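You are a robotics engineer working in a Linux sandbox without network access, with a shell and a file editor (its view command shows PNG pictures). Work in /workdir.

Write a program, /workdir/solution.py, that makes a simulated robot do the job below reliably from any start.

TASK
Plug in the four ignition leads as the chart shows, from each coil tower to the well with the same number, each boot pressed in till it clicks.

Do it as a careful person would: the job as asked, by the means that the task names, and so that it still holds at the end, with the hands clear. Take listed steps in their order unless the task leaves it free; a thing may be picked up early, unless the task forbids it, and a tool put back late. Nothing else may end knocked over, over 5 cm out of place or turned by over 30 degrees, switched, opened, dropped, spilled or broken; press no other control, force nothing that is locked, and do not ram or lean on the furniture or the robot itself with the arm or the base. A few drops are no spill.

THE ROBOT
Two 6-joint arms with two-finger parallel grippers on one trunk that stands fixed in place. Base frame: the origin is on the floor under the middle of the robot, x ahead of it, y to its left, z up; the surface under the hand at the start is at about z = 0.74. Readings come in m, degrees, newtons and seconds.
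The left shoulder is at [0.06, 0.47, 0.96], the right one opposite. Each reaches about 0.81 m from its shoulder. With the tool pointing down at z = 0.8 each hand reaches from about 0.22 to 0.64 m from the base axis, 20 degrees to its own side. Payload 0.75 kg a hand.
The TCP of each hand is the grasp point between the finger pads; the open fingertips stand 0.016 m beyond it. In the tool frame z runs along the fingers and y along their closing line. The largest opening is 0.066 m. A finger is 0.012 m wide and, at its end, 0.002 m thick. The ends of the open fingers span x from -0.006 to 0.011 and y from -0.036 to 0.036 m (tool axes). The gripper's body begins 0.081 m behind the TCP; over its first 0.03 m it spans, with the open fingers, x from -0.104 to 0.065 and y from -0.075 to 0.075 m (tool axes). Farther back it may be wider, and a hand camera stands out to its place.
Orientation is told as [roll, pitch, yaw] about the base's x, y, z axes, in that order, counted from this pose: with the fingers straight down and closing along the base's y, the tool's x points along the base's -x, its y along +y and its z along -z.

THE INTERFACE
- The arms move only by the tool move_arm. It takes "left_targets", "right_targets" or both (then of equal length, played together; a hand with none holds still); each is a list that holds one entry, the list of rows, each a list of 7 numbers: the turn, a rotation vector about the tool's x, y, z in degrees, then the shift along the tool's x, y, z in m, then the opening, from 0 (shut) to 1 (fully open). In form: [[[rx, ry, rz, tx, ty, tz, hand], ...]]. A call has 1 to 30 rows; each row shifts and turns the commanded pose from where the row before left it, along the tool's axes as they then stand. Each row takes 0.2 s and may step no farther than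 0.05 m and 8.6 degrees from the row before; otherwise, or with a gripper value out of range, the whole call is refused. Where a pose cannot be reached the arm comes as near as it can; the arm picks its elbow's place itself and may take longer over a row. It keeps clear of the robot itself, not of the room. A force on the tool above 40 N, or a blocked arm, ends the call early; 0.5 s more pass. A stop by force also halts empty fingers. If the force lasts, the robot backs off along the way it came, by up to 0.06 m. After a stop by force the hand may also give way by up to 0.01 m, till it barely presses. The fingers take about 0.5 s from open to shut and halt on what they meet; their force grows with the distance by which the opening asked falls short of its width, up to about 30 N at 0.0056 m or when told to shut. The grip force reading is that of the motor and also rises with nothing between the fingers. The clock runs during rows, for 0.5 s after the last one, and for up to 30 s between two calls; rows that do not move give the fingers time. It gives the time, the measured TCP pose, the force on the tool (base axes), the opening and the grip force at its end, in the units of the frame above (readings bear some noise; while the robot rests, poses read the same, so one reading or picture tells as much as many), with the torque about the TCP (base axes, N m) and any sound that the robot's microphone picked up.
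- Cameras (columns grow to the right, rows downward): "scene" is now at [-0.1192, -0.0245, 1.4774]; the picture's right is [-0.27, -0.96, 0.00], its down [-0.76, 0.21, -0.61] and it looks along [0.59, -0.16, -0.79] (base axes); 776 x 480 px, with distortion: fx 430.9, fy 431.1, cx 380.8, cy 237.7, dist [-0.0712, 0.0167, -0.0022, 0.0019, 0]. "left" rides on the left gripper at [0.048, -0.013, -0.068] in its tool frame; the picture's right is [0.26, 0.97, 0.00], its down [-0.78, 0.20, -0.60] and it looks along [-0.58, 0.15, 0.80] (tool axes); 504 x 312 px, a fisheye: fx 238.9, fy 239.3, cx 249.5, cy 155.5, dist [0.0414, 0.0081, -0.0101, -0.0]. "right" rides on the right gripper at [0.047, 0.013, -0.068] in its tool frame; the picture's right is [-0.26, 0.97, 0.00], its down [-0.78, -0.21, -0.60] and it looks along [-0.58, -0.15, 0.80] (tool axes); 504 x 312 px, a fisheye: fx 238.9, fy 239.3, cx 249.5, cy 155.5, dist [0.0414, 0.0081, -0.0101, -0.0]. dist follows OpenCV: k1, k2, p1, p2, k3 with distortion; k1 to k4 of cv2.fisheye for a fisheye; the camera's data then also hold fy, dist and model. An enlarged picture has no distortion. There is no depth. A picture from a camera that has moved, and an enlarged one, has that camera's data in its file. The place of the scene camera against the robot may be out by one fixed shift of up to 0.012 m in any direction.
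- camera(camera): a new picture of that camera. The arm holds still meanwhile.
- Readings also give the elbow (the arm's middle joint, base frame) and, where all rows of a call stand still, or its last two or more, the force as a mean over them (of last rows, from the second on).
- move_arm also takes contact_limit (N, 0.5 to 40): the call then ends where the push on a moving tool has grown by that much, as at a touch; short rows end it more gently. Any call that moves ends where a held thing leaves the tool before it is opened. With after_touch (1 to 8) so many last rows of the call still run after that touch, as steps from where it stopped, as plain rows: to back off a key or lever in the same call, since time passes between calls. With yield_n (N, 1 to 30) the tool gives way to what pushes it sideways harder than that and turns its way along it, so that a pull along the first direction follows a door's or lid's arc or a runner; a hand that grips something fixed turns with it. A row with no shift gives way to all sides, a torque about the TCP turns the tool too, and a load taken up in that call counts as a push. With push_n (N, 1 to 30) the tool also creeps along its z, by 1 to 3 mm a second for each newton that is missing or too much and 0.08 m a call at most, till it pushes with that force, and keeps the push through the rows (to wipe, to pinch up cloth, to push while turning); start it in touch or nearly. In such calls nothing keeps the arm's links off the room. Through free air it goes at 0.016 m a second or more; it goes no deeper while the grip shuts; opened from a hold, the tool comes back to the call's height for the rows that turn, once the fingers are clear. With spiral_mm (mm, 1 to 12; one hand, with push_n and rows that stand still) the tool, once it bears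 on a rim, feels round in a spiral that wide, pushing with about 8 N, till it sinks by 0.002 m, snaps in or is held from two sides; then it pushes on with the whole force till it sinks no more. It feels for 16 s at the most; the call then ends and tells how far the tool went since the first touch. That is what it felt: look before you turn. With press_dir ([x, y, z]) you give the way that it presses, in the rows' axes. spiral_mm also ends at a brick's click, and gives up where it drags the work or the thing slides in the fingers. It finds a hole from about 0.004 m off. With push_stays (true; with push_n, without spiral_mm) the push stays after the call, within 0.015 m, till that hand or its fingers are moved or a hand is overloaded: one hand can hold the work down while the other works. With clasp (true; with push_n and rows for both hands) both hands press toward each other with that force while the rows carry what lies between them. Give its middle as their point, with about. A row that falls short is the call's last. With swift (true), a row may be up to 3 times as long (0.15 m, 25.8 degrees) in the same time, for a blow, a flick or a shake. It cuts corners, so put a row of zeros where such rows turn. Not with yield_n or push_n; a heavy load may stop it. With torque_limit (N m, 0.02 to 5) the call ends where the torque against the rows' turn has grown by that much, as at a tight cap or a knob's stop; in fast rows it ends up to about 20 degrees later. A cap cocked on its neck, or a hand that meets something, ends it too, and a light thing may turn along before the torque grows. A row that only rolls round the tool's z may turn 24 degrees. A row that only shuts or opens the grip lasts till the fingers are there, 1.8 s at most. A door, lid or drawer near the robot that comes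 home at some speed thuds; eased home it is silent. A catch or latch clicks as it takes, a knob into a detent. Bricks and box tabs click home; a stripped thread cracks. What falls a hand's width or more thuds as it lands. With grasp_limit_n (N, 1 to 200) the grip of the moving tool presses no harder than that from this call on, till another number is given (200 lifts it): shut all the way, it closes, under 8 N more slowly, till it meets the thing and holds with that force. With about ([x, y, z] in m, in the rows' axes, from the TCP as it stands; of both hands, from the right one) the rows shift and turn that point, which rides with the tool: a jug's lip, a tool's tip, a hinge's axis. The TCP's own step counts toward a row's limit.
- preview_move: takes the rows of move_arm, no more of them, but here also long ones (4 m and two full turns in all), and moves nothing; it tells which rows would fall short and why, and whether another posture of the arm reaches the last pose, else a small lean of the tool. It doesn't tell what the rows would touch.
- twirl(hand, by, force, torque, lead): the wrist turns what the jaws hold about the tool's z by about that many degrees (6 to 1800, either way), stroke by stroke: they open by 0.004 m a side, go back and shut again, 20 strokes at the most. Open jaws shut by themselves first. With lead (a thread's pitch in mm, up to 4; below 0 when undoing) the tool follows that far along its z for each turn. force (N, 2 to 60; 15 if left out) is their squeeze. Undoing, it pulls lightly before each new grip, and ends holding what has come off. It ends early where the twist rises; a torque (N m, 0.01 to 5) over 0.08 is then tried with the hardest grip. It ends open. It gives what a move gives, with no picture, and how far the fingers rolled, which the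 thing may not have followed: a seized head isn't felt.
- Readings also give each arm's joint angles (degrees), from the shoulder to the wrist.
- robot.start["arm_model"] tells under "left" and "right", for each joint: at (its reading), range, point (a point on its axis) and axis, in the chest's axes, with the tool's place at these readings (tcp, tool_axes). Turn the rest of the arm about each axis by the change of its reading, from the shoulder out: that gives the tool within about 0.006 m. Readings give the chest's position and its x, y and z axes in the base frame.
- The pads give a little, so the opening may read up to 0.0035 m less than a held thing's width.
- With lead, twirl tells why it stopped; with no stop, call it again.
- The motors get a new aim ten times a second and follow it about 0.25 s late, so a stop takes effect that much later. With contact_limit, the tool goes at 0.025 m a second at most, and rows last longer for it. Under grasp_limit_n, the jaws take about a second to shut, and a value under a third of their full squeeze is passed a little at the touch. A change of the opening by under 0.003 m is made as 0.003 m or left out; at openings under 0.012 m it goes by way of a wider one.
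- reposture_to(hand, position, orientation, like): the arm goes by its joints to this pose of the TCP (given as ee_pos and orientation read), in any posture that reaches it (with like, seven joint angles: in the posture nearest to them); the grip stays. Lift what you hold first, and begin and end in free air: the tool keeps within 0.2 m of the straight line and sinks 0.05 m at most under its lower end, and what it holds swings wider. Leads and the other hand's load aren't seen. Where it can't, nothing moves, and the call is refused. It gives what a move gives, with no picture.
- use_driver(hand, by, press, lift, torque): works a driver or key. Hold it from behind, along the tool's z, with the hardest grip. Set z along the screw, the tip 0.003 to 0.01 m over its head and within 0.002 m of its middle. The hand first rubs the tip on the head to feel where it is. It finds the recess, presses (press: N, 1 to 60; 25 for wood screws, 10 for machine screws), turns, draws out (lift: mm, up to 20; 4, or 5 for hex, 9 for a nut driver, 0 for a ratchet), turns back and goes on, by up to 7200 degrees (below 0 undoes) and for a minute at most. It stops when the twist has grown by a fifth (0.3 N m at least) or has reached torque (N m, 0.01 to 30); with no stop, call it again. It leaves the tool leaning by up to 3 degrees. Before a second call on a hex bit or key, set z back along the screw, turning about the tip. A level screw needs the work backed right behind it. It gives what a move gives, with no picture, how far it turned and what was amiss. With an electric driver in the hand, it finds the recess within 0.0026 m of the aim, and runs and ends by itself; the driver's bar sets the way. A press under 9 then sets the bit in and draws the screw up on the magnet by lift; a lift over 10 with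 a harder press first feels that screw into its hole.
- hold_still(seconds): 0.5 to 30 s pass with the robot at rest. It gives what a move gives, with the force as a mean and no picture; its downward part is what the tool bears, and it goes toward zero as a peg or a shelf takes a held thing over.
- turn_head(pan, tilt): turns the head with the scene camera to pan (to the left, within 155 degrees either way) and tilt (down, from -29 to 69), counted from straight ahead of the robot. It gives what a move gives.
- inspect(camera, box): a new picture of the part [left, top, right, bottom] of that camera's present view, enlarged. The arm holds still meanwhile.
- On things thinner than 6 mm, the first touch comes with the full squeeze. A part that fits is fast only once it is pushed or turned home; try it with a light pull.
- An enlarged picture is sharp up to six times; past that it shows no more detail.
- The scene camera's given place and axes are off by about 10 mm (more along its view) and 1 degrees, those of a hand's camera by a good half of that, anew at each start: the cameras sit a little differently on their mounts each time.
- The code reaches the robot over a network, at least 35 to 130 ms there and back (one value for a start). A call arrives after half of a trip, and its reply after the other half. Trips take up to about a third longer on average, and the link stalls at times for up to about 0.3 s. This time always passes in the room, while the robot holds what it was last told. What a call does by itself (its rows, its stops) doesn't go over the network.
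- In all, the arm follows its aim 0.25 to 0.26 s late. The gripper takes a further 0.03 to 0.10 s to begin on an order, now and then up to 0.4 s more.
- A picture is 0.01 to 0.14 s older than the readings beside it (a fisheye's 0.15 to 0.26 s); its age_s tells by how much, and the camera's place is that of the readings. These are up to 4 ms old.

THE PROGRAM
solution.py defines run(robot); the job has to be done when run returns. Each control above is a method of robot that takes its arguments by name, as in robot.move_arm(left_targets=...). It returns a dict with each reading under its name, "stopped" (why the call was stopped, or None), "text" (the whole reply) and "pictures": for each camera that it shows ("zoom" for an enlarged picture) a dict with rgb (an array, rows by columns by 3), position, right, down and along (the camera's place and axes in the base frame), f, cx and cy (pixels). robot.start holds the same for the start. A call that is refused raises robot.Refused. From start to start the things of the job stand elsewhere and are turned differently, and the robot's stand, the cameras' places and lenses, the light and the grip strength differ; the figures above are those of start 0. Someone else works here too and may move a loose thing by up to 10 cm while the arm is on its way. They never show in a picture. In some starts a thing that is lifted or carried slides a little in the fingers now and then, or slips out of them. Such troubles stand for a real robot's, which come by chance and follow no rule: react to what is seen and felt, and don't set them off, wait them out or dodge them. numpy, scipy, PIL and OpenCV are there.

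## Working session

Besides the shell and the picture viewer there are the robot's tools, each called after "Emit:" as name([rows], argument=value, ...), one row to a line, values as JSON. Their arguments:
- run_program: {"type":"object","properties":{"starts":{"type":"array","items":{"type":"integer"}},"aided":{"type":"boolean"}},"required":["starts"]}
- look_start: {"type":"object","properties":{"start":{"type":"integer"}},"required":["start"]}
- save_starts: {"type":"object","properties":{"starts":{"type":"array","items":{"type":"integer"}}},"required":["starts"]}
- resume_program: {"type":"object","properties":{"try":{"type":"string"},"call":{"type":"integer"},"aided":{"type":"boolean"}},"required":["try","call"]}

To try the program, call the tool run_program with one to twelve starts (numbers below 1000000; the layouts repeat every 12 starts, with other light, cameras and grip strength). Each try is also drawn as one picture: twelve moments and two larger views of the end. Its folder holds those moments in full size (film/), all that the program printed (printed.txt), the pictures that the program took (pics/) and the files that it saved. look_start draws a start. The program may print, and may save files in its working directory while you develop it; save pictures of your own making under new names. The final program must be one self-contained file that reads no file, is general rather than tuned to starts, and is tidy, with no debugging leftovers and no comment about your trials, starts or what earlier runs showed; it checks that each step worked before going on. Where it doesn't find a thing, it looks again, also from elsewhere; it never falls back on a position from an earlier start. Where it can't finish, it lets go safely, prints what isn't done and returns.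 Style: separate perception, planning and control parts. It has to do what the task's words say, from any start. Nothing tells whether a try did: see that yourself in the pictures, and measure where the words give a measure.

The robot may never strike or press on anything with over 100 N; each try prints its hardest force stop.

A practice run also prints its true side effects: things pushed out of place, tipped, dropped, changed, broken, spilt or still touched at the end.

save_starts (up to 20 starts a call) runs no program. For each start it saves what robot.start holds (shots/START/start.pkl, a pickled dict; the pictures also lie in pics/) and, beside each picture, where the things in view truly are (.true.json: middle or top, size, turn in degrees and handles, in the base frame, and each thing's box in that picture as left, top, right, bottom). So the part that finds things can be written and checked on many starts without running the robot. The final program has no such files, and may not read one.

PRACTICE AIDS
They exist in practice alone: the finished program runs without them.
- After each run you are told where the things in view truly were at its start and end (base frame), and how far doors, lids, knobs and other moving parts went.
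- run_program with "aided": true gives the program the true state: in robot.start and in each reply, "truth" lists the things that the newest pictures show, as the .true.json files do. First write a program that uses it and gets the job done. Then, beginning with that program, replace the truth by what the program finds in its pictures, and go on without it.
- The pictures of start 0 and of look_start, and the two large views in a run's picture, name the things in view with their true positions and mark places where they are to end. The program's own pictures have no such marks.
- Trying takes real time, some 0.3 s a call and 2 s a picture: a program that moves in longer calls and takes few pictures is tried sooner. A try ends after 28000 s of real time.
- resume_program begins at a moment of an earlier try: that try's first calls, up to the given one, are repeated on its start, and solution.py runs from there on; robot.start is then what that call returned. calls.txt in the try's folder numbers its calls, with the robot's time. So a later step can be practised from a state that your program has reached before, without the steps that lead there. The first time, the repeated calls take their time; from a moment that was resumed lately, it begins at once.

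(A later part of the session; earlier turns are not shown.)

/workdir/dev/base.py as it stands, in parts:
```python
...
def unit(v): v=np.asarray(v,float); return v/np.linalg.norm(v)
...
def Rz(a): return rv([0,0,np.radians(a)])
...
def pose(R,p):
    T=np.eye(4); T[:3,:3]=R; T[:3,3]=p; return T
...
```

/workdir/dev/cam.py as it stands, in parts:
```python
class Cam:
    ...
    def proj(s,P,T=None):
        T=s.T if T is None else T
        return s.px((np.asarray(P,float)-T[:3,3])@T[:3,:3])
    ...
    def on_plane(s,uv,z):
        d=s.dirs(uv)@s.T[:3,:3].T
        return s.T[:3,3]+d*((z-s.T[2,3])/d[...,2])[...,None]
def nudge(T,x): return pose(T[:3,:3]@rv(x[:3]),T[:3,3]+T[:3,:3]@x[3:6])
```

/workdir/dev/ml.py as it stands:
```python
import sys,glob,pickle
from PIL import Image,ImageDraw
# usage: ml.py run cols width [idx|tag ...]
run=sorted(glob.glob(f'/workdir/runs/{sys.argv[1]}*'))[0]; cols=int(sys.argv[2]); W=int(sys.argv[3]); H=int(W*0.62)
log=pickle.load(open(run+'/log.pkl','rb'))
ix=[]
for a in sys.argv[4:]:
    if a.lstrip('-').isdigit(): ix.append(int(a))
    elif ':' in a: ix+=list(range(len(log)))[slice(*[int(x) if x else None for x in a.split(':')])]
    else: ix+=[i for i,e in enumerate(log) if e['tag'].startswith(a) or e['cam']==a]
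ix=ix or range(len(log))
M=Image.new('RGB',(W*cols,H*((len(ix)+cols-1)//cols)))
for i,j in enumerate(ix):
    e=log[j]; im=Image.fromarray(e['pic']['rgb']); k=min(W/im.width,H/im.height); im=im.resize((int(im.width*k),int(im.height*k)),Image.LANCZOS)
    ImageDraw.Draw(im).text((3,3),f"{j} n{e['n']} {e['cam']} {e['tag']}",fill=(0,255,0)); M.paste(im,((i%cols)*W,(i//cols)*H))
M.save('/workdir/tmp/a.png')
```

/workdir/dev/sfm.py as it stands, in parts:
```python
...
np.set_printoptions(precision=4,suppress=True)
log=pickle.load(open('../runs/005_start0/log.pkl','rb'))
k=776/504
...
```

Emit:
run_program(starts=[0,8], aided=true)

```text
start 0: the program ran to its end; ended at 42 s after 30 calls; force stops 0; side effects: ig lead tower is still touched; picture: runs/013_start0/film.png
truly, at the start (base frame, m): ignition lead middle [0.588, 0.286, 0.745]; long plug boot middle [0.568, 0.162, 0.75], turned -21.0 degrees; short coil boot middle [0.529, 0.184, 0.749], turned -11.0 degrees; ignition lead middle [0.419, 0.201, 0.745]; long plug boot middle [0.478, 0.09, 0.75], turned 16.0 degrees; short coil boot middle [0.433, 0.084, 0.749], turned 26.0 degrees; ignition lead middle [0.338, -0.379, 0.745]; long plug boot middle [0.403, -0.272, 0.75], turned -22.0 degrees; short coil boot middle [0.359, -0.264, 0.749], turned -20.0 degrees; ignition lead middle [0.56, -0.444, 0.745]; long plug boot middle [0.568, -0.319, 0.75], turned 5.0 degrees; short coil boot middle [0.526, -0.332, 0.749], turned 14.0 degrees
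truly, at the end (base frame, m): ignition lead middle [0.588, 0.286, 0.745]; long plug boot middle [0.568, 0.162, 0.75], turned -21.0 degrees; short coil boot middle [0.529, 0.184, 0.749], turned -11.0 degrees; ignition lead middle [0.351, 0.109, 0.937]; long plug boot middle [0.355, 0.125, 0.775], turned 162.0 degrees; short coil boot middle [0.384, 0.215, 0.918], turned 162.0 degrees; ignition lead middle [0.338, -0.379, 0.745]; long plug boot middle [0.403, -0.272, 0.75], turned -22.0 degrees; short coil boot middle [0.359, -0.264, 0.749], turned -20.0 degrees; ignition lead middle [0.56, -0.444, 0.745]; long plug boot middle [0.568, -0.319, 0.75], turned 5.0 degrees; short coil boot middle [0.526, -0.332, 0.749], turned 14.0 degrees
  [8] ["stopped in row 14 (left hand): the force on the tool changed by as much as was asked; the commanded pose now lies on the row's line, as far along as the tool got"]
t=13.1 p=[0.4269, 0.0936, 0.7524] F=[-0.6, 0.2, 0.3] w=0.04 ff=0.0 q=[ 40.7  39.4 103.3  71.3  14.2  89.4]
t=14.5 p=[0.424, 0.0923, 0.7519] F=[-1.4, 0.8, 0.9] w=0.0109 ff=30.2 q=[ 41.1  39.3 103.2  69.   14.2  91.9]
60 [ 65.941  16.525 127.648 -94.384  66.159  77.778] ([0.394, 0.214, 0.929], 161.0, 58) ([0.432, 0.106, 0.771], 144.0, 37) [ 0.081 -0.065 -0.17 ] =[1.0, -2.3, -2.0] w=0.0109 ff
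45 [ 63.372  11.067 129.548 -93.077  55.86   85.44 ] ([0.385, 0.21, 0.916], 160.0, 44) ([0.399, 0.116, 0.773], 150.0, 29) [ 0.053 -0.065 -0.157] =[1.1, -1.9, -1.7] w=0.0109 ff
30 [ 59.729   6.119 131.8   -93.707  44.736  94.418] ([0.385, 0.211, 0.914], 162.0, 28) ([0.363, 0.122, 0.775], 162.0, 16) [ 0.018 -0.079 -0.155] =[1.0, -2.1, -1.1] w=0.0109 ff
15 [ 55.042   2.053 134.272 -98.085  32.957 106.674] ([0.383, 0.206, 0.914], 162.0, 14) ([0.363, 0.126, 0.8], 163.0, 12) [ 0.016 -0.074 -0.13 ] F=[1.5, -0.9, 0.1] w=0.0109 ff
0 [  49.469   -0.717  136.811 -112.337   21.52   128.459] ([0.381, 0.202, 0.913], 163.0, 2) ([0.376, 0.141, 0.832], 166.0, 10) [ 0.022 -0.055 -0.097]  -1.8, -0.9] w=0.0109 ff=29.6 
30 [ 59.729   6.119 131.8   -93.707  44.736  94.418] ([0.384, 0.215, 0.918], 162.0, 29) ([0.355, 0.125, 0.775], 162.0, 14) [ 0.012 -0.084 -0.158] =[-0.5, 1.7, -0.4] w=0.0109 ff

start 8: the program ran to its end; ended at 40 s after 30 calls; force stops 0; side effects: ig lead tower is still touched; picture: runs/013_start8/film.png
truly, at the start (base frame, m): ignition lead middle [0.533, 0.424, 0.745]; long plug boot middle [0.599, 0.317, 0.75], turned 20.0 degrees; short coil boot middle [0.555, 0.309, 0.749], turned 29.0 degrees; ignition lead middle [0.391, 0.333, 0.745]; long plug boot middle [0.438, 0.216, 0.75], turned 10.0 degrees; short coil boot middle [0.393, 0.215, 0.749], turned 20.0 degrees; ignition lead middle [0.413, -0.215, 0.745]; long plug boot middle [0.434, -0.091, 0.75], turned -1.0 degrees; short coil boot middle [0.39, -0.1, 0.749], turned 9.0 degrees; ignition lead middle [0.533, -0.354, 0.745]; long plug boot middle [0.559, -0.231, 0.75], turned -3.0 degrees; short coil boot middle [0.515, -0.238, 0.749], turned 6.0 degrees
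truly, at the end (base frame, m): ignition lead middle [0.533, 0.424, 0.745]; long plug boot middle [0.599, 0.317, 0.75], turned 20.0 degrees; short coil boot middle [0.555, 0.309, 0.749], turned 29.0 degrees; ignition lead middle [0.343, 0.098, 0.944]; long plug boot middle [0.348, 0.115, 0.779], turned 151.0 degrees; short coil boot middle [0.391, 0.202, 0.934], turned 148.0 degrees; ignition lead middle [0.413, -0.215, 0.745]; long plug boot middle [0.434, -0.091, 0.75], turned -1.0 degrees; short coil boot middle [0.39, -0.1, 0.749], turned 9.0 degrees; ignition lead middle [0.533, -0.354, 0.745]; long plug boot middle [0.559, -0.231, 0.75], turned -3.0 degrees; short coil boot middle [0.515, -0.238, 0.749], turned 6.0 degrees
  [8] ["stopped in row 7 (left hand): the force on the tool changed by as much as was asked; the commanded pose now lies on the row's line, as far along as the tool got"]
t=11.6 p=[0.3862, 0.2282, 0.754] F=[-3.6, 3.3, 5.3] w=0.0405 ff=2.0 q=[ 24.9  29.2 127.2  95.1  24.5  45.1]
t=13.0 p=[0.3824, 0.2256, 0.754] F=[-4.5, 2.0, 5.9] w=0.0109 ff=33.0 q=[ 25.5  29.1 127.4  94.3  24.4  45.5]
60 [ 65.941  16.525 127.648 -94.384  66.159  77.778] ([0.395, 0.195, 0.946], 151.0, 62) ([0.374, 0.134, 0.772], 149.0, 33) [ 0.017 -0.063 -0.17 ] =[0.0, -0.7, -0.1] w=0.0107 ff
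45 [ 63.372  11.067 129.548 -93.077  55.86   85.44 ] ([0.389, 0.195, 0.926], 148.0, 49) ([0.374, 0.135, 0.773], 148.0, 33) [ 0.023 -0.06  -0.152] =[0.8, -1.3, -1.9] w=0.0107 ff
30 [ 59.729   6.119 131.8   -93.707  44.736  94.418] ([0.39, 0.197, 0.929], 148.0, 33) ([0.345, 0.11, 0.775], 151.0, 14) [ 0.007 -0.097 -0.153] =[1.2, -2.3, -1.1] w=0.0107 ff
15 [ 55.042   2.053 134.272 -98.085  32.957 106.674] ([0.39, 0.195, 0.93], 147.0, 18) ([0.35, 0.117, 0.806], 149.0, 12) [ 0.008 -0.088 -0.126] F=[1.4, -1.7, 0.0] w=0.0107 ff
0 [  49.469   -0.717  136.811 -112.337   21.52   128.459] ([0.388, 0.194, 0.928], 146.0, 3) ([0.354, 0.136, 0.839], 147.0, 11) [ 0.004 -0.069 -0.091]  -2.6, -1.4] w=0.0107 ff=33.2 
30 [ 59.729   6.119 131.8   -93.707  44.736  94.418] ([0.391, 0.202, 0.934], 148.0, 32) ([0.348, 0.115, 0.779], 151.0, 14) [ 0.008 -0.096 -0.155] =[-0.6, 1.1, -0.7] w=0.0107 ff
```

```bash
cd /workdir/dev && python3 ml.py 013 3 504 1:
```

```text
(no output)
```

View /workdir/tmp/a.png

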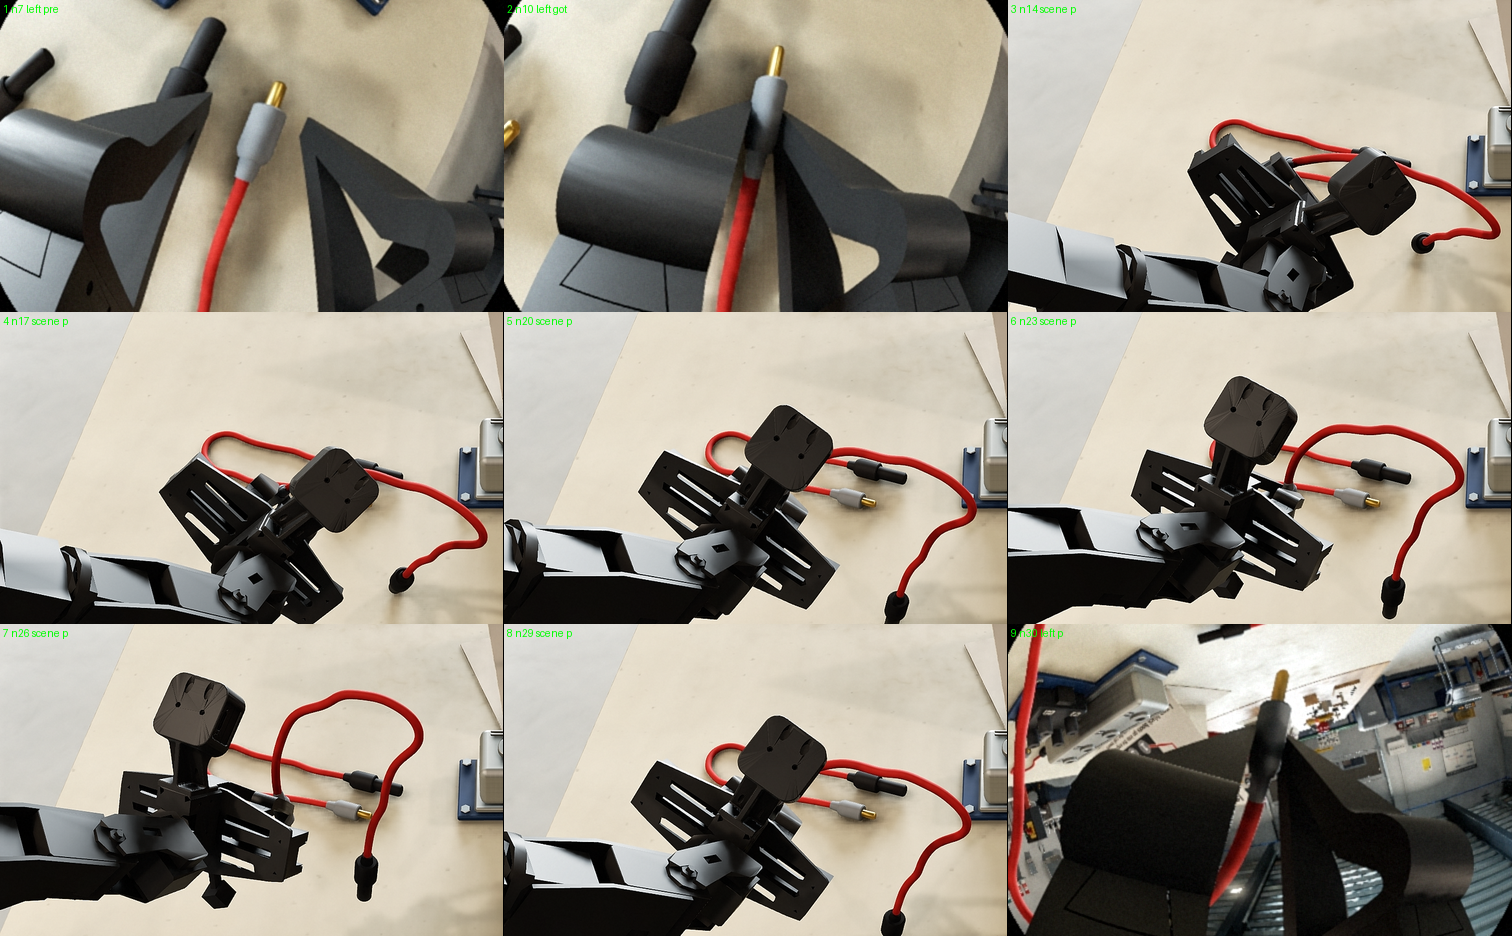

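```bash
cd /workdir/dev && cat > rect.py <<'E'
exec(open('base.py').read()); exec(open('cam.py').read())
import json
from PIL import Image
def load(f):
    p=json.load(open(f+'.json')); p['rgb']=np.array(Image.open(f+'.png').convert('RGB')); return Cam(p)
def grid(im,x0,y0,k,step):
    H,W=im.shape[:2]
    for i in range(int(np.ceil(x0/step)),int((x0+W/k)/step)+1):
        u=int((i*step-x0)*k); im[::4,u:u+1]=(0,255,0); cv2.putText(im,str(i*step),(u+1,10),0,.35,(255,255,0))
    for i in range(int(np.ceil(y0/step)),int((y0+H/k)/step)+1):
        v=int((i*step-y0)*k); im[v:v+1,::4]=(0,255,0); cv2.putText(im,str(i*step),(0,v+10),0,.35,(255,255,0))
    return im
c=load('../runs/002_start0/pics/008_zoom'); out=[]
for tip,end,z,L in (((1042-776,641-481),(1304-776,696-481),0.7505,70),((1084-776,785-481),(1287-776,833-481),0.749,53)):
    A,B=c.on_plane(tip,z),c.on_plane(end,z); a=unit(B-A); w=unit(np.cross(a,c.T[:3,3]-A)); print(np.linalg.norm(B-A))
    k=9; s,t=np.meshgrid(np.arange(85*k)/k-5,np.arange(30*k)/k-15)
    uv=c.proj(A+s[...,None]*a/1000+t[...,None]*w/1000).astype(np.float32)
    out.append(grid(cv2.remap(c.rgb,uv[...,0],uv[...,1],cv2.INTER_CUBIC),-5,-15,k,5))
left=np.vstack(out)
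log=pickle.load(open('../runs/005_start0/log.pkl','rb')); c=Cam(log[1]['pic'])
T=nudge(c.T,np.array([-0.0119,-0.0103,-0.0068,-0.0058,-0.0212,0.0016])); E=pose(Rz(0.65),[0.5703,-0.0995,TABLE])
ims=[]
for z,x0,x1,y0,y1,k in ((0.008,-60,155,-10,180,2.4),(0.070,-45,45,15,140,3.0),(0.046,30,140,-10,55,4.)):
    t,s=np.meshgrid(np.arange(int((y1-y0)*k))/k+y0,np.arange(int((x1-x0)*k))/k+x0)
    P=np.dstack([-s/1000,t/1000,np.full(s.shape,z)])@E[:3,:3].T+E[:3,3]
    uv=c.proj(P,T).astype(np.float32); ims.append(grid(cv2.remap(c.rgb,uv[...,0],uv[...,1],cv2.INTER_CUBIC),y0,x0,k,10 if k>2.5 else 20))
M=np.zeros((820,1500,3),np.uint8); M[:540,:765]=left
M[:ims[0].shape[0],770:770+ims[0].shape[1]]=ims[0]; M[545:545+ims[1].shape[0],:ims[1].shape[1]]=ims[1]; M[:ims[2].shape[0],1235:1235+ims[2].shape[1]]=ims[2]
cv2.imwrite('../tmp/a.png',M[...,::-1])
E
python3 rect.py
```

```text
0.07107765512282947
0.05348282878341234
```

View /workdir/tmp/a.png

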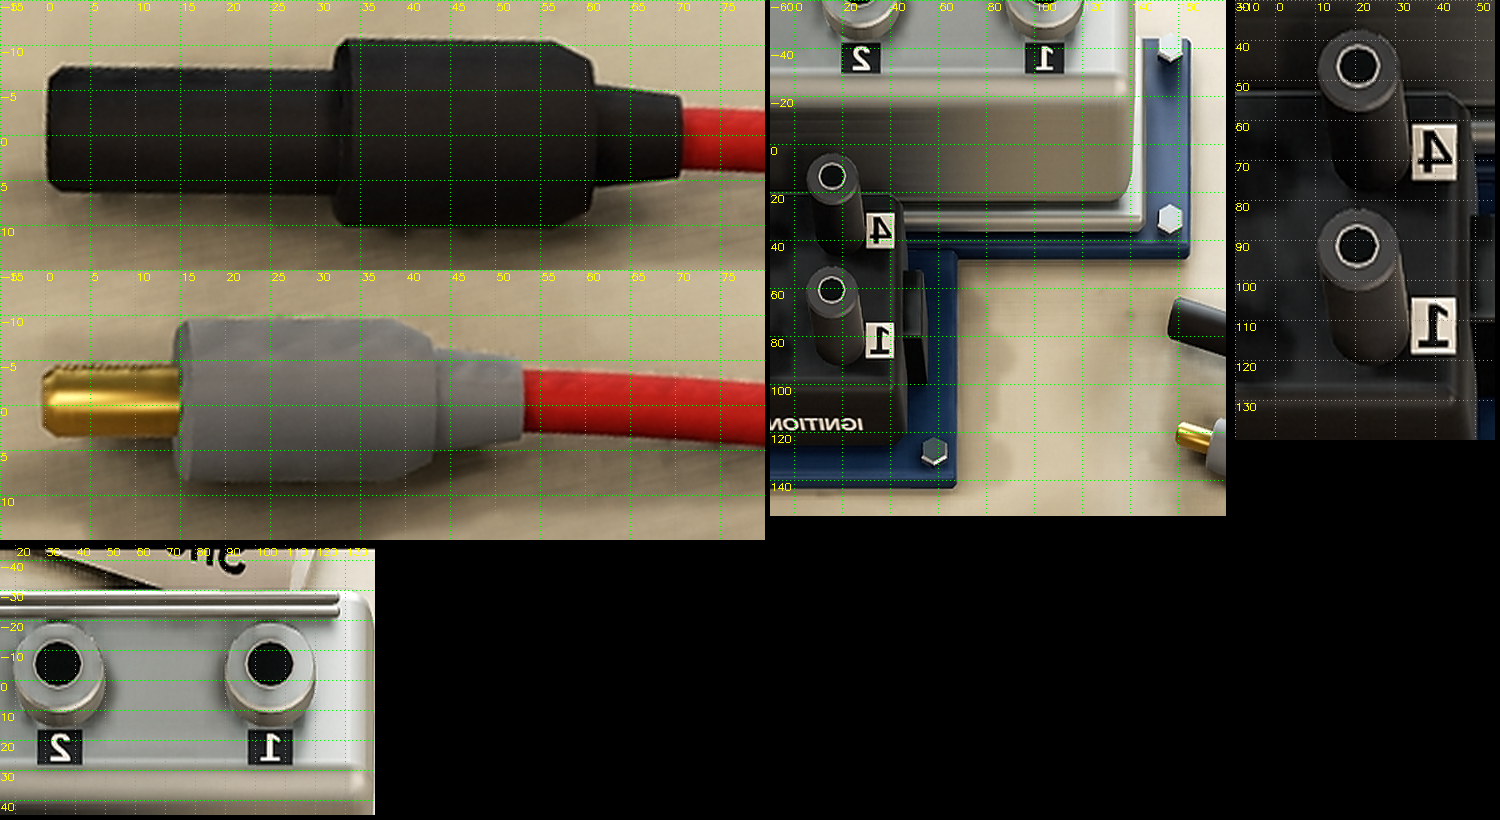

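```bash
cd /workdir; ls; ls dev runs; cat dev/base.py
```

```text
dev
pics
runs
shots
solution.py
start0
tmp
dev:
aid.py
base.py
cam.py
e1.py
e2.py
e3.py
e4.py
e5.py
idn.py
mk.sh
ml.py
mont.py
rect.py
sfm.py

runs:
002_start0
003_start0
004_start0
005_start0
005_start1
005_start5
006_start0
007_start0
008_start0
008_start6
009_start0
010_start0
011_start0
012_start0
013_start0
013_start8
import numpy as np, cv2, pickle, time
from scipy.spatial.transform import Rotation as Rot
from scipy.optimize import least_squares
UP=np.array([0.,0,1]); TABLE=0.74
R0=np.diag([-1.,1,-1])
CT=np.array([[0.,0,1],[0,1,0],[-1,0,0]])
def unit(v): v=np.asarray(v,float); return v/np.linalg.norm(v)
def rv(v): return Rot.from_rotvec(v).as_matrix()
def logr(R): return Rot.from_matrix(R).as_rotvec()
def Rx(a): return rv([np.radians(a),0,0])
def Ry(a): return rv([0,np.radians(a),0])
def Rz(a): return rv([0,0,np.radians(a)])
def rot_of(o): return Rot.from_euler('xyz',o,degrees=True).as_matrix()@R0
def pose(R,p):
    T=np.eye(4); T[:3,:3]=R; T[:3,3]=p; return T
def inv(T): return pose(T[:3,:3].T,-T[:3,:3].T@T[:3,3])
def wrap(a): return (a+180)%360-180
L1,L2,L3,OFF=0.3059,0.30,0.1997,11.31
LIM=np.array([[-175,175],[-104,70],[2,178],[-175,175],[-105,126],[-175,175.]])
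class Kin:
    def __init__(s,side):
        s.s=-1 if side=='left' else 1
        s.S=np.array([0.06,-0.47*s.s,0.96])
    def fk(s,q):
        A=Rz(s.s*q[0]); E=s.S+A@Ry(q[1]+OFF)@np.array([0,0,L1])
        F=A@Ry(q[1]+q[2]-90); W=E+F[:,0]*L2
        R=F@Rx(s.s*q[3])@Ry(q[4])@Rx(s.s*q[5])@CT
        return pose(R,W+R[:,2]*L3)
    def jac(s,q):
        T=s.fk(q); J=np.zeros((6,6))
        for j in range(6):
            U=s.fk(q+0.01*np.eye(6)[j]); J[:,j]=np.r_[U[:3,3]-T[:3,3],logr(U[:3,:3]@T[:3,:3].T)]/np.radians(0.01)
        return J
    def ik(s,T):
        W=T[:3,3]-L3*T[:3,2]-s.S
        az=np.degrees(np.arctan2(W[1],W[0])); r=np.hypot(W[0],W[1]); D=np.linalg.norm(W)
        if D>L1+L2-1e-4: return []
        el=np.degrees(np.arctan2(W[2],r))
        a1=np.degrees(np.arccos((L1**2+D**2-L2**2)/(2*L1*D))); a2=np.degrees(np.arccos((L2**2+D**2-L1**2)/(2*L2*D)))
        q2=90-(el+a1)-OFF; pitch=a2-el; q3=pitch+90-q2
        M=(Rz(az)@Ry(pitch)).T@T[:3,:3]@CT.T
        b=np.degrees(np.arccos(np.clip(M[0,0],-1,1)))
        a=np.degrees(np.arctan2(M[1,0],-M[2,0])); c=np.degrees(np.arctan2(M[0,1],M[0,2]))
        return [np.array([s.s*az,q2,q3,wrap(s.s*a),b,wrap(s.s*c)]),np.array([s.s*az,q2,q3,wrap(s.s*a+180),-b,wrap(s.s*c+180)])]
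def grasp_R(d,alpha):
    a=np.radians(alpha); z=-UP*np.cos(a)+d*np.sin(a); x=d*np.cos(a)+UP*np.sin(a)
    return np.column_stack([x,np.cross(z,x),z])
def insert_R(az,alpha):
    return Rz(az)@Ry(alpha)@CT
class Arm:
    def __init__(s,bot,side): s.bot=bot; s.side=side; s.kin=Kin(side); s.grip=1.0; s.cmd=None; s.hist=[]
    @property
    def T(s): r=s.bot.last; return pose(rot_of(r[s.side+'_orientation']),r[s.side+'_ee_pos'])
    @property
    def q(s): return np.array(s.bot.last[s.side+'_joint angles'])[[0,1,3,4,5,6]]
    @property
    def wrench(s): r=s.bot.last; return np.r_[r[s.side+'_contact_force'],r[s.side+'_ft_torque']]
    def reposture(s,T,like=None):
        kw={} if like is None else dict(like=[float(x) for x in np.insert(like,2,0)])
        s.bot.call('reposture_to',hand=s.side,position=[float(x) for x in T[:3,3]],orientation=[float(x) for x in Rot.from_matrix(T[:3,:3]@R0).as_euler('xyz',degrees=True)],**kw); s.cmd=T
    def rows(s,Ts,T0=None):
        T0=s.T if T0 is None else T0; out=[]
        for T in Ts:
            D=inv(T0)@T; out.append([*np.degrees(logr(D[:3,:3])),*D[:3,3],s.grip]); T0=T
        return [[float(x) for x in r] for r in out]
    def play(s,rows,**kw):
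        for i in range(0,len(rows),30):
            r=s.bot.call('move_arm',**{s.side+'_targets':[rows[i:i+30]]},**kw)
            if s.cmd is not None:
                for w in rows[i:i+30]: s.cmd=s.cmd@pose(rv(np.radians(w[:3])),w[3:6])
                s.hist.append(dict(cmd=s.cmd,T=s.T,q=s.q,w=s.wrench,n=s.bot.n))
            if r['stopped']: break
        return r
    def line(s,T,step=0.03,turn=7,**kw):
        A=s.T; w=logr(A[:3,:3].T@T[:3,:3]); dp=T[:3,3]-A[:3,3]
        n=int(max(np.linalg.norm(dp)/step,np.degrees(np.linalg.norm(w))/turn))+1
        return s.play(s.rows([pose(A[:3,:3]@rv(w*k/n),A[:3,3]+dp*k/n) for k in range(1,n+1)]),**kw)
    def joints(s,q,step=0.03,turn=7,**kw):
        q0=s.q; n=1
        while True:
            Ts=[s.kin.fk(q0+(q-q0)*k/n) for k in range(n+1)]
            rows=s.rows(Ts[1:],Ts[0]); a=np.array(rows)
            if np.linalg.norm(a[:,:3],axis=1).max()<turn and np.linalg.norm(a[:,3:6],axis=1).max()<step: break
            n+=1
        return s.play(rows,**kw)
    def best(s,T):
        c=[q for q in s.kin.ik(T) if (q>LIM[:,0]+3).all() and (q<LIM[:,1]-3).all()]
        return min(c,key=lambda q:np.abs(q-s.q).sum())
    def set_grip(s,g,n=1,**kw):
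        s.grip=g; return s.play([[0,0,0,0,0,0,g]]*n,**kw)
    def err(s,T):
        A=s.T; return np.round((A[:3,3]-T[:3,3])*1000,1),np.round(np.degrees(logr(A[:3,:3]@T[:3,:3].T)),1)
    def state(s):
        r=s.bot.last; k=s.side
        return f"t={r['t']} p={r[k+'_ee_pos']} F={r[k+'_contact_force']} w={r[k+'_gripper_width']} ff={r[k+'_finger_force']} q={s.q}"
class Bot:
    def __init__(s,robot):
        s.robot=robot; s.last=dict(robot.start); s.left=Arm(s,'left'); s.right=Arm(s,'right'); s.log=[]; s.n=0
    def call(s,name,**kw):
        r=getattr(s.robot,name)(**kw); s.n+=1
        s.last.update({k:v for k,v in r.items() if k not in('pictures',)})
        extra=[l for l in r['text'].split('\n') if not l.startswith(('t:','left_','right_','chest','head','taken','stops so far')) and 'times;' not in l and 'joints allow' not in l]
        if extra: print('  [%d]'%s.n,extra)
        return r
    def shot(s,cam,box=None,tag=''):
        r=s.call('camera',camera=cam) if box is None else s.call('inspect',camera=cam,box=[int(b) for b in box])
        p=r['pictures'][cam if box is None else 'zoom']
        s.log.append(dict(n=s.n,cam=cam,tag=tag,pic=p,truth=r.get('truth'),TL=s.left.T,TR=s.right.T,qL=s.left.q,qR=s.right.q,wL=s.last['left_gripper_width'],wR=s.last['right_gripper_width']))
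        return p
    def save(s): pickle.dump(s.log,open('log.pkl','wb')); pickle.dump((s.left.hist,s.right.hist),open('hist.pkl','wb'))
def scene_box(p,P,w):
    d=np.array(P)-p['position']; u,v=p['cx']+p['f']*(d@p['right'])/(d@p['along']), p['cy']+p['f']*(d@p['down'])/(d@p['along'])
    return [max(0,u-w),max(0,v-w*.62),min(775,u+w),min(479,v+w*.62)]
```

```bash
cd /workdir; cat dev/cam.py; cat dev/aid.py; cat dev/mk.sh; cat dev/ml.py
```

```text
class Cam:
    def __init__(s,p):
        s.rgb=p['rgb']; s.f=np.array([p['f'],p.get('fy',p['f'])]); s.c=np.array([p['cx'],p['cy']])
        s.dist=np.asarray(p['dist'],float) if 'dist' in p else None; s.fish=p.get('model')=='fisheye'
        U,_,Vt=np.linalg.svd(np.column_stack([p['right'],p['down'],p['along']]))
        s.T=pose(U@Vt,p['position'])
    def px(s,X):
        X=np.asarray(X,float); x,y,z=X[...,0],X[...,1],X[...,2]
        if s.fish:
            r=np.hypot(x,y)+1e-12; t=np.arctan2(r,z); t2=t*t; k=s.dist
            g=t*(1+t2*(k[0]+t2*(k[1]+t2*(k[2]+t2*k[3]))))/r; a,b=x*g,y*g
        else:
            a,b=x/z,y/z
            if s.dist is not None:
                k1,k2,p1,p2,k3=s.dist; r2=a*a+b*b; g=1+r2*(k1+r2*(k2+r2*k3))
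                a,b=a*g+2*p1*a*b+p2*(r2+2*a*a),b*g+p1*(r2+2*b*b)+2*p2*a*b
        return np.stack([a,b],-1)*s.f+s.c
    def proj(s,P,T=None):
        T=s.T if T is None else T
        return s.px((np.asarray(P,float)-T[:3,3])@T[:3,:3])
    def dirs(s,uv):
        m=(np.asarray(uv,float)-s.c)/s.f
        if s.fish:
            r=np.linalg.norm(m,axis=-1)+1e-12; t=r.copy(); k=s.dist
            for _ in range(8): t2=t*t; t=r/(1+t2*(k[0]+t2*(k[1]+t2*(k[2]+t2*k[3]))))
            return np.concatenate([m*(np.sin(t)/r)[...,None],np.cos(t)[...,None]],-1)
        X=np.concatenate([m,np.ones(m.shape[:-1]+(1,))],-1)
        if s.dist is not None:
            for _ in range(10): X[...,:2]+=(np.asarray(uv,float)-s.px(X))/s.f
        return X/np.linalg.norm(X,axis=-1,keepdims=True)
    def on_plane(s,uv,z):
        d=s.dirs(uv)@s.T[:3,:3].T
        return s.T[:3,3]+d*((z-s.T[2,3])/d[...,2])[...,None]
def nudge(T,x): return pose(T[:3,:3]@rv(x[:3]),T[:3,3]+T[:3,:3]@x[3:6])
def boots(b,kind):
    return [t for t in b.last['truth'] if t['name'].startswith(kind)]
def near(b,kind,P):
    return min(boots(b,kind),key=lambda t:np.linalg.norm(np.array(t['centre'])-P))
def show(t): return (t['centre'],t.get('yaw'),t.get('tilt'))
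def zoom(b,P,w,tag=''):
    if not hasattr(b,'sp'): b.sp=b.shot('scene')
    return b.shot('scene',scene_box(b.sp,P,w),tag)
def axis_of(t):
    y,k=np.radians(t['yaw']),np.radians(t['tilt'])
    return np.array([np.sin(y)*np.sin(k),-np.cos(y)*np.sin(k),np.cos(k)])
def qfine(A): return min(A.kin.ik(A.T),key=lambda q:np.abs(q-A.q).sum())
def jstep(A,dq,n=1):
    q=qfine(A); Ts=[A.kin.fk(q+dq*k/n) for k in range(n+1)]
    return A.play(A.rows(Ts[1:],Ts[0]))
def tipjac(A,tip):
    J=A.kin.jac(qfine(A)); r=A.T[:3,:3]@tip
    return np.vstack([J[:3]+np.cross(J[3:].T,r).T,J[3:]])*np.pi/180
def trim(A,tip,goal,tol=0.0005):
    for k in range(8):
        e=goal-(A.T@[*tip,1])[:3]
        if np.hypot(*e[:2])<tol: break
        J=tipjac(A,tip)[:,3:]
        dq=np.linalg.lstsq(np.vstack([J[:2],J[3:]*0.02]),np.r_[e[:2],0,0,0],rcond=None)[0]
        jstep(A,np.r_[0,0,0,dq])
    print('trim',k,e*1000)
KJ=np.array([4.4,4.4,4.6,0.9,1.4,0.6])
def press(A,top=30,say=None):
    b=A.bot; want=max(A.wrench[2],0)
    for k in range(25):
        w=A.wrench; want=min(w[2]+4,top)
        e=np.r_[0.6*w[:2],w[2]-want,0.3*w[3:]]
        r=jstep(A,A.kin.jac(qfine(A)).T@e/KJ,2)
        if say: say()
        if 'click' in r['text'] or r['stopped']: return True
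        if A.wrench[2]>top-1.5: return False
def lying_dir(t,side):
    d=unit(axis_of(t)*[1,1,0]); return d if d[1]*side>0 else -d
def pick_truth(b,A,t,alpha=35):
    d=lying_dir(t,A.kin.s); c=np.array(t['centre'])-d*0.006
    G=grasp_R(d,alpha); A.grip=0.6; P=c-G[:,2]*0.006
    T=pose(G,P+UP*0.06); A.joints(A.best(T)); A.line(T)
    T=pose(G,P+UP*0.012); A.line(T,step=0.01); b.shot(A.side,tag='pre')
    A.line(pose(G,A.T[:3,3]*[0,0,1]+P*[1,1,0]-UP*0.03),step=0.002,contact_limit=4); print(A.state())
    A.set_grip(0,3); b.shot(A.side,tag='got'); print(A.state())
    A.line(pose(G,P+UP*0.14))
#!/bin/bash
cd /workdir/dev; cat "$@" > ../solution.py
import sys,glob,pickle
from PIL import Image,ImageDraw
# usage: ml.py run cols width [idx|tag ...]
run=sorted(glob.glob(f'/workdir/runs/{sys.argv[1]}*'))[0]; cols=int(sys.argv[2]); W=int(sys.argv[3]); H=int(W*0.62)
log=pickle.load(open(run+'/log.pkl','rb'))
ix=[]
for a in sys.argv[4:]:
    if a.lstrip('-').isdigit(): ix.append(int(a))
    elif ':' in a: ix+=list(range(len(log)))[slice(*[int(x) if x else None for x in a.split(':')])]
    else: ix+=[i for i,e in enumerate(log) if e['tag'].startswith(a) or e['cam']==a]
ix=ix or range(len(log))
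M=Image.new('RGB',(W*cols,H*((len(ix)+cols-1)//cols)))
for i,j in enumerate(ix):
    e=log[j]; im=Image.fromarray(e['pic']['rgb']); k=min(W/im.width,H/im.height); im=im.resize((int(im.width*k),int(im.height*k)),Image.LANCZOS)
    ImageDraw.Draw(im).text((3,3),f"{j} n{e['n']} {e['cam']} {e['tag']}",fill=(0,255,0)); M.paste(im,((i%cols)*W,(i//cols)*H))
M.save('/workdir/tmp/a.png')
```

```bash
cd /workdir; cat dev/e5.py; cat dev/e4.py; cat shots/0/pics/*scene.true.json | head -c 3000; ls shots/0 shots/0/pics
```

```text
def run(robot):
    np.set_printoptions(precision=3,suppress=True)
    b=Bot(robot); L,R=b.left,b.right
    R.reposture(pose(R0,[0.30,-0.35,1.08])); b.call('turn_head',pan=0,tilt=50); b.sp=b.shot('scene')
    t=min([t for t in boots(b,'short') if t['centre'][1]>0],key=lambda t:t['centre'][0])
    pick_truth(b,L,t)
    P=np.array([0.38,0.20,0.93]); az=-25
    for lean in (60,45,30,15,0,30):
        T=pose(Rz(az)@Rx(lean)@insert_R(0,35),P); q=L.best(T); L.joints(q); b.call('hold_still',seconds=1.5)
        zoom(b,P+UP*0.02,120,tag='p'); g=near(b,'short',P); k=near(b,'long',P)
        print(lean,q,show(g),show(k),Rz(-az)@(np.array(k['centre'])-L.T[:3,3]),L.state()[-75:-45])
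    b.shot('left',tag='p')
    b.save()
def run(robot):
    np.set_printoptions(precision=2,suppress=True,linewidth=200)
    b=Bot(robot); L,R=b.left,b.right
    A=L; s=-1; R.reposture(pose(R0,[0.30,-0.35,1.08]))
    T=pose(insert_R(s*70,35),[0.54,0.0,0.93]); q=A.best(T); A.joints(q); q0=qfine(A); c=0; out=[]
    for d in [1]*8+[-1]*14+[1]*10:
        jstep(A,np.ones(6)*d*0.2); c+=d*0.2
        q=qfine(A); out.append(np.r_[c,q-q0,-A.kin.jac(q).T@A.wrench])
    np.save('tri.npy',out)
{"time_s": 0.0, "things": [{"name": "ignition lead", "centre": [0.588, 0.286, 0.745], "corners": [[0.537, 0.207, 0.749], [0.578, 0.193, 0.75], [0.634, 0.353, 0.743], [0.601, 0.362, 0.743]], "top_z": 0.75, "box": [134, 215, 209, 240]}, {"name": "long plug boot", "centre": [0.568, 0.162, 0.75], "size": [0.021, 0.021, 0.07], "yaw": -21.0, "tilt": 90, "foot_top_z": [0.74, 0.761], "box": [208, 217, 241, 225]}, {"name": "short coil boot", "centre": [0.529, 0.184, 0.749], "size": [0.018, 0.018, 0.053], "yaw": -11.0, "tilt": 90, "foot_top_z": [0.74, 0.758], "box": [203, 232, 228, 241]}, {"name": "ignition lead", "centre": [0.419, 0.201, 0.745], "corners": [[0.381, 0.263, 0.743], [0.426, 0.108, 0.749], [0.467, 0.122, 0.75], [0.415, 0.283, 0.743]], "top_z": 0.75, "box": [167, 251, 256, 307]}, {"name": "long plug boot", "centre": [0.478, 0.09, 0.75], "size": [0.021, 0.021, 0.07], "yaw": 16.0, "tilt": 90, "foot_top_z": [0.74, 0.761], "box": [245, 235, 277, 254]}, {"name": "short coil boot", "centre": [0.433, 0.084, 0.749], "size": [0.018, 0.018, 0.053], "yaw": 26.0, "tilt": 90, "foot_top_z": [0.74, 0.758], "box": [254, 254, 279, 270]}, {"name": "ignition lead", "centre": [0.338, -0.379, 0.745], "corners": [[0.29, -0.444, 0.743], [0.321, -0.453, 0.744], [0.391, -0.303, 0.75], [0.35, -0.287, 0.749]], "top_z":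 0.75, "box": [451, 235, 534, 266]}, {"name": "long plug boot", "centre": [0.403, -0.272, 0.75], "size": [0.021, 0.021, 0.07], "yaw": -22.0, "tilt": 90, "foot_top_z": [0.74, 0.761], "box": [418, 231, 451, 241]}, {"name": "short coil boot", "centre": [0.359, -0.264, 0.749], "size": [0.018, 0.018, 0.053], "yaw": -20.0, "tilt": 90, "foot_top_z": [0.74, 0.758], "box": [426, 248, 451, 258]}, {"name": "ignition lead", "centre": [0.56, -0.444, 0.745], "corners": [[0.528, -0.356, 0.749], [0.547, -0.524, 0.743], [0.579, -0.518, 0.744], [0.572, -0.352, 0.75]], "top_z": 0.75, "box": [443, 160, 512, 189]}, {"name": "long plug boot", "centre": [0.568, -0.319, 0.75], "size": [0.021, 0.021, 0.07], "yaw": 5.0, "tilt": 90, "foot_top_z": [0.74, 0.761], "box": [415, 172, 443, 185]}, {"name": "short coil boot", "centre": [0.526, -0.332, 0.749], "size": [0.018, 0.018, 0.053], "yaw": 14.0, "tilt": 90, "foot_top_z": [0.74, 0.758], "box": [430, 185, 452, 196]}]}shots/0:
pics
start.pkl

shots/0/pics:
000_left.json
000_left.png
000_left.true.json
000_right.json
000_right.png
000_right.true.json
000_scene.json
000_scene.png
000_scene.true.json
```

View /workdir/start0/pics/000_scene.png

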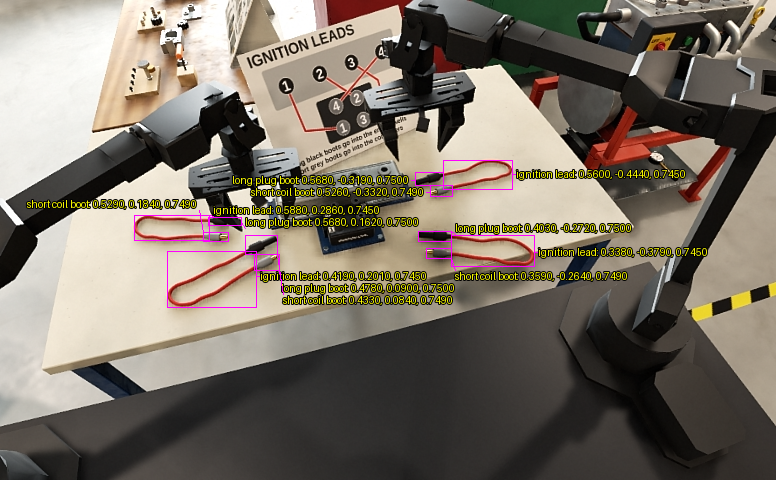

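```bash
cd /workdir; python3 dev/ml.py 005_start0 3 600
```

```text
(no output)
```

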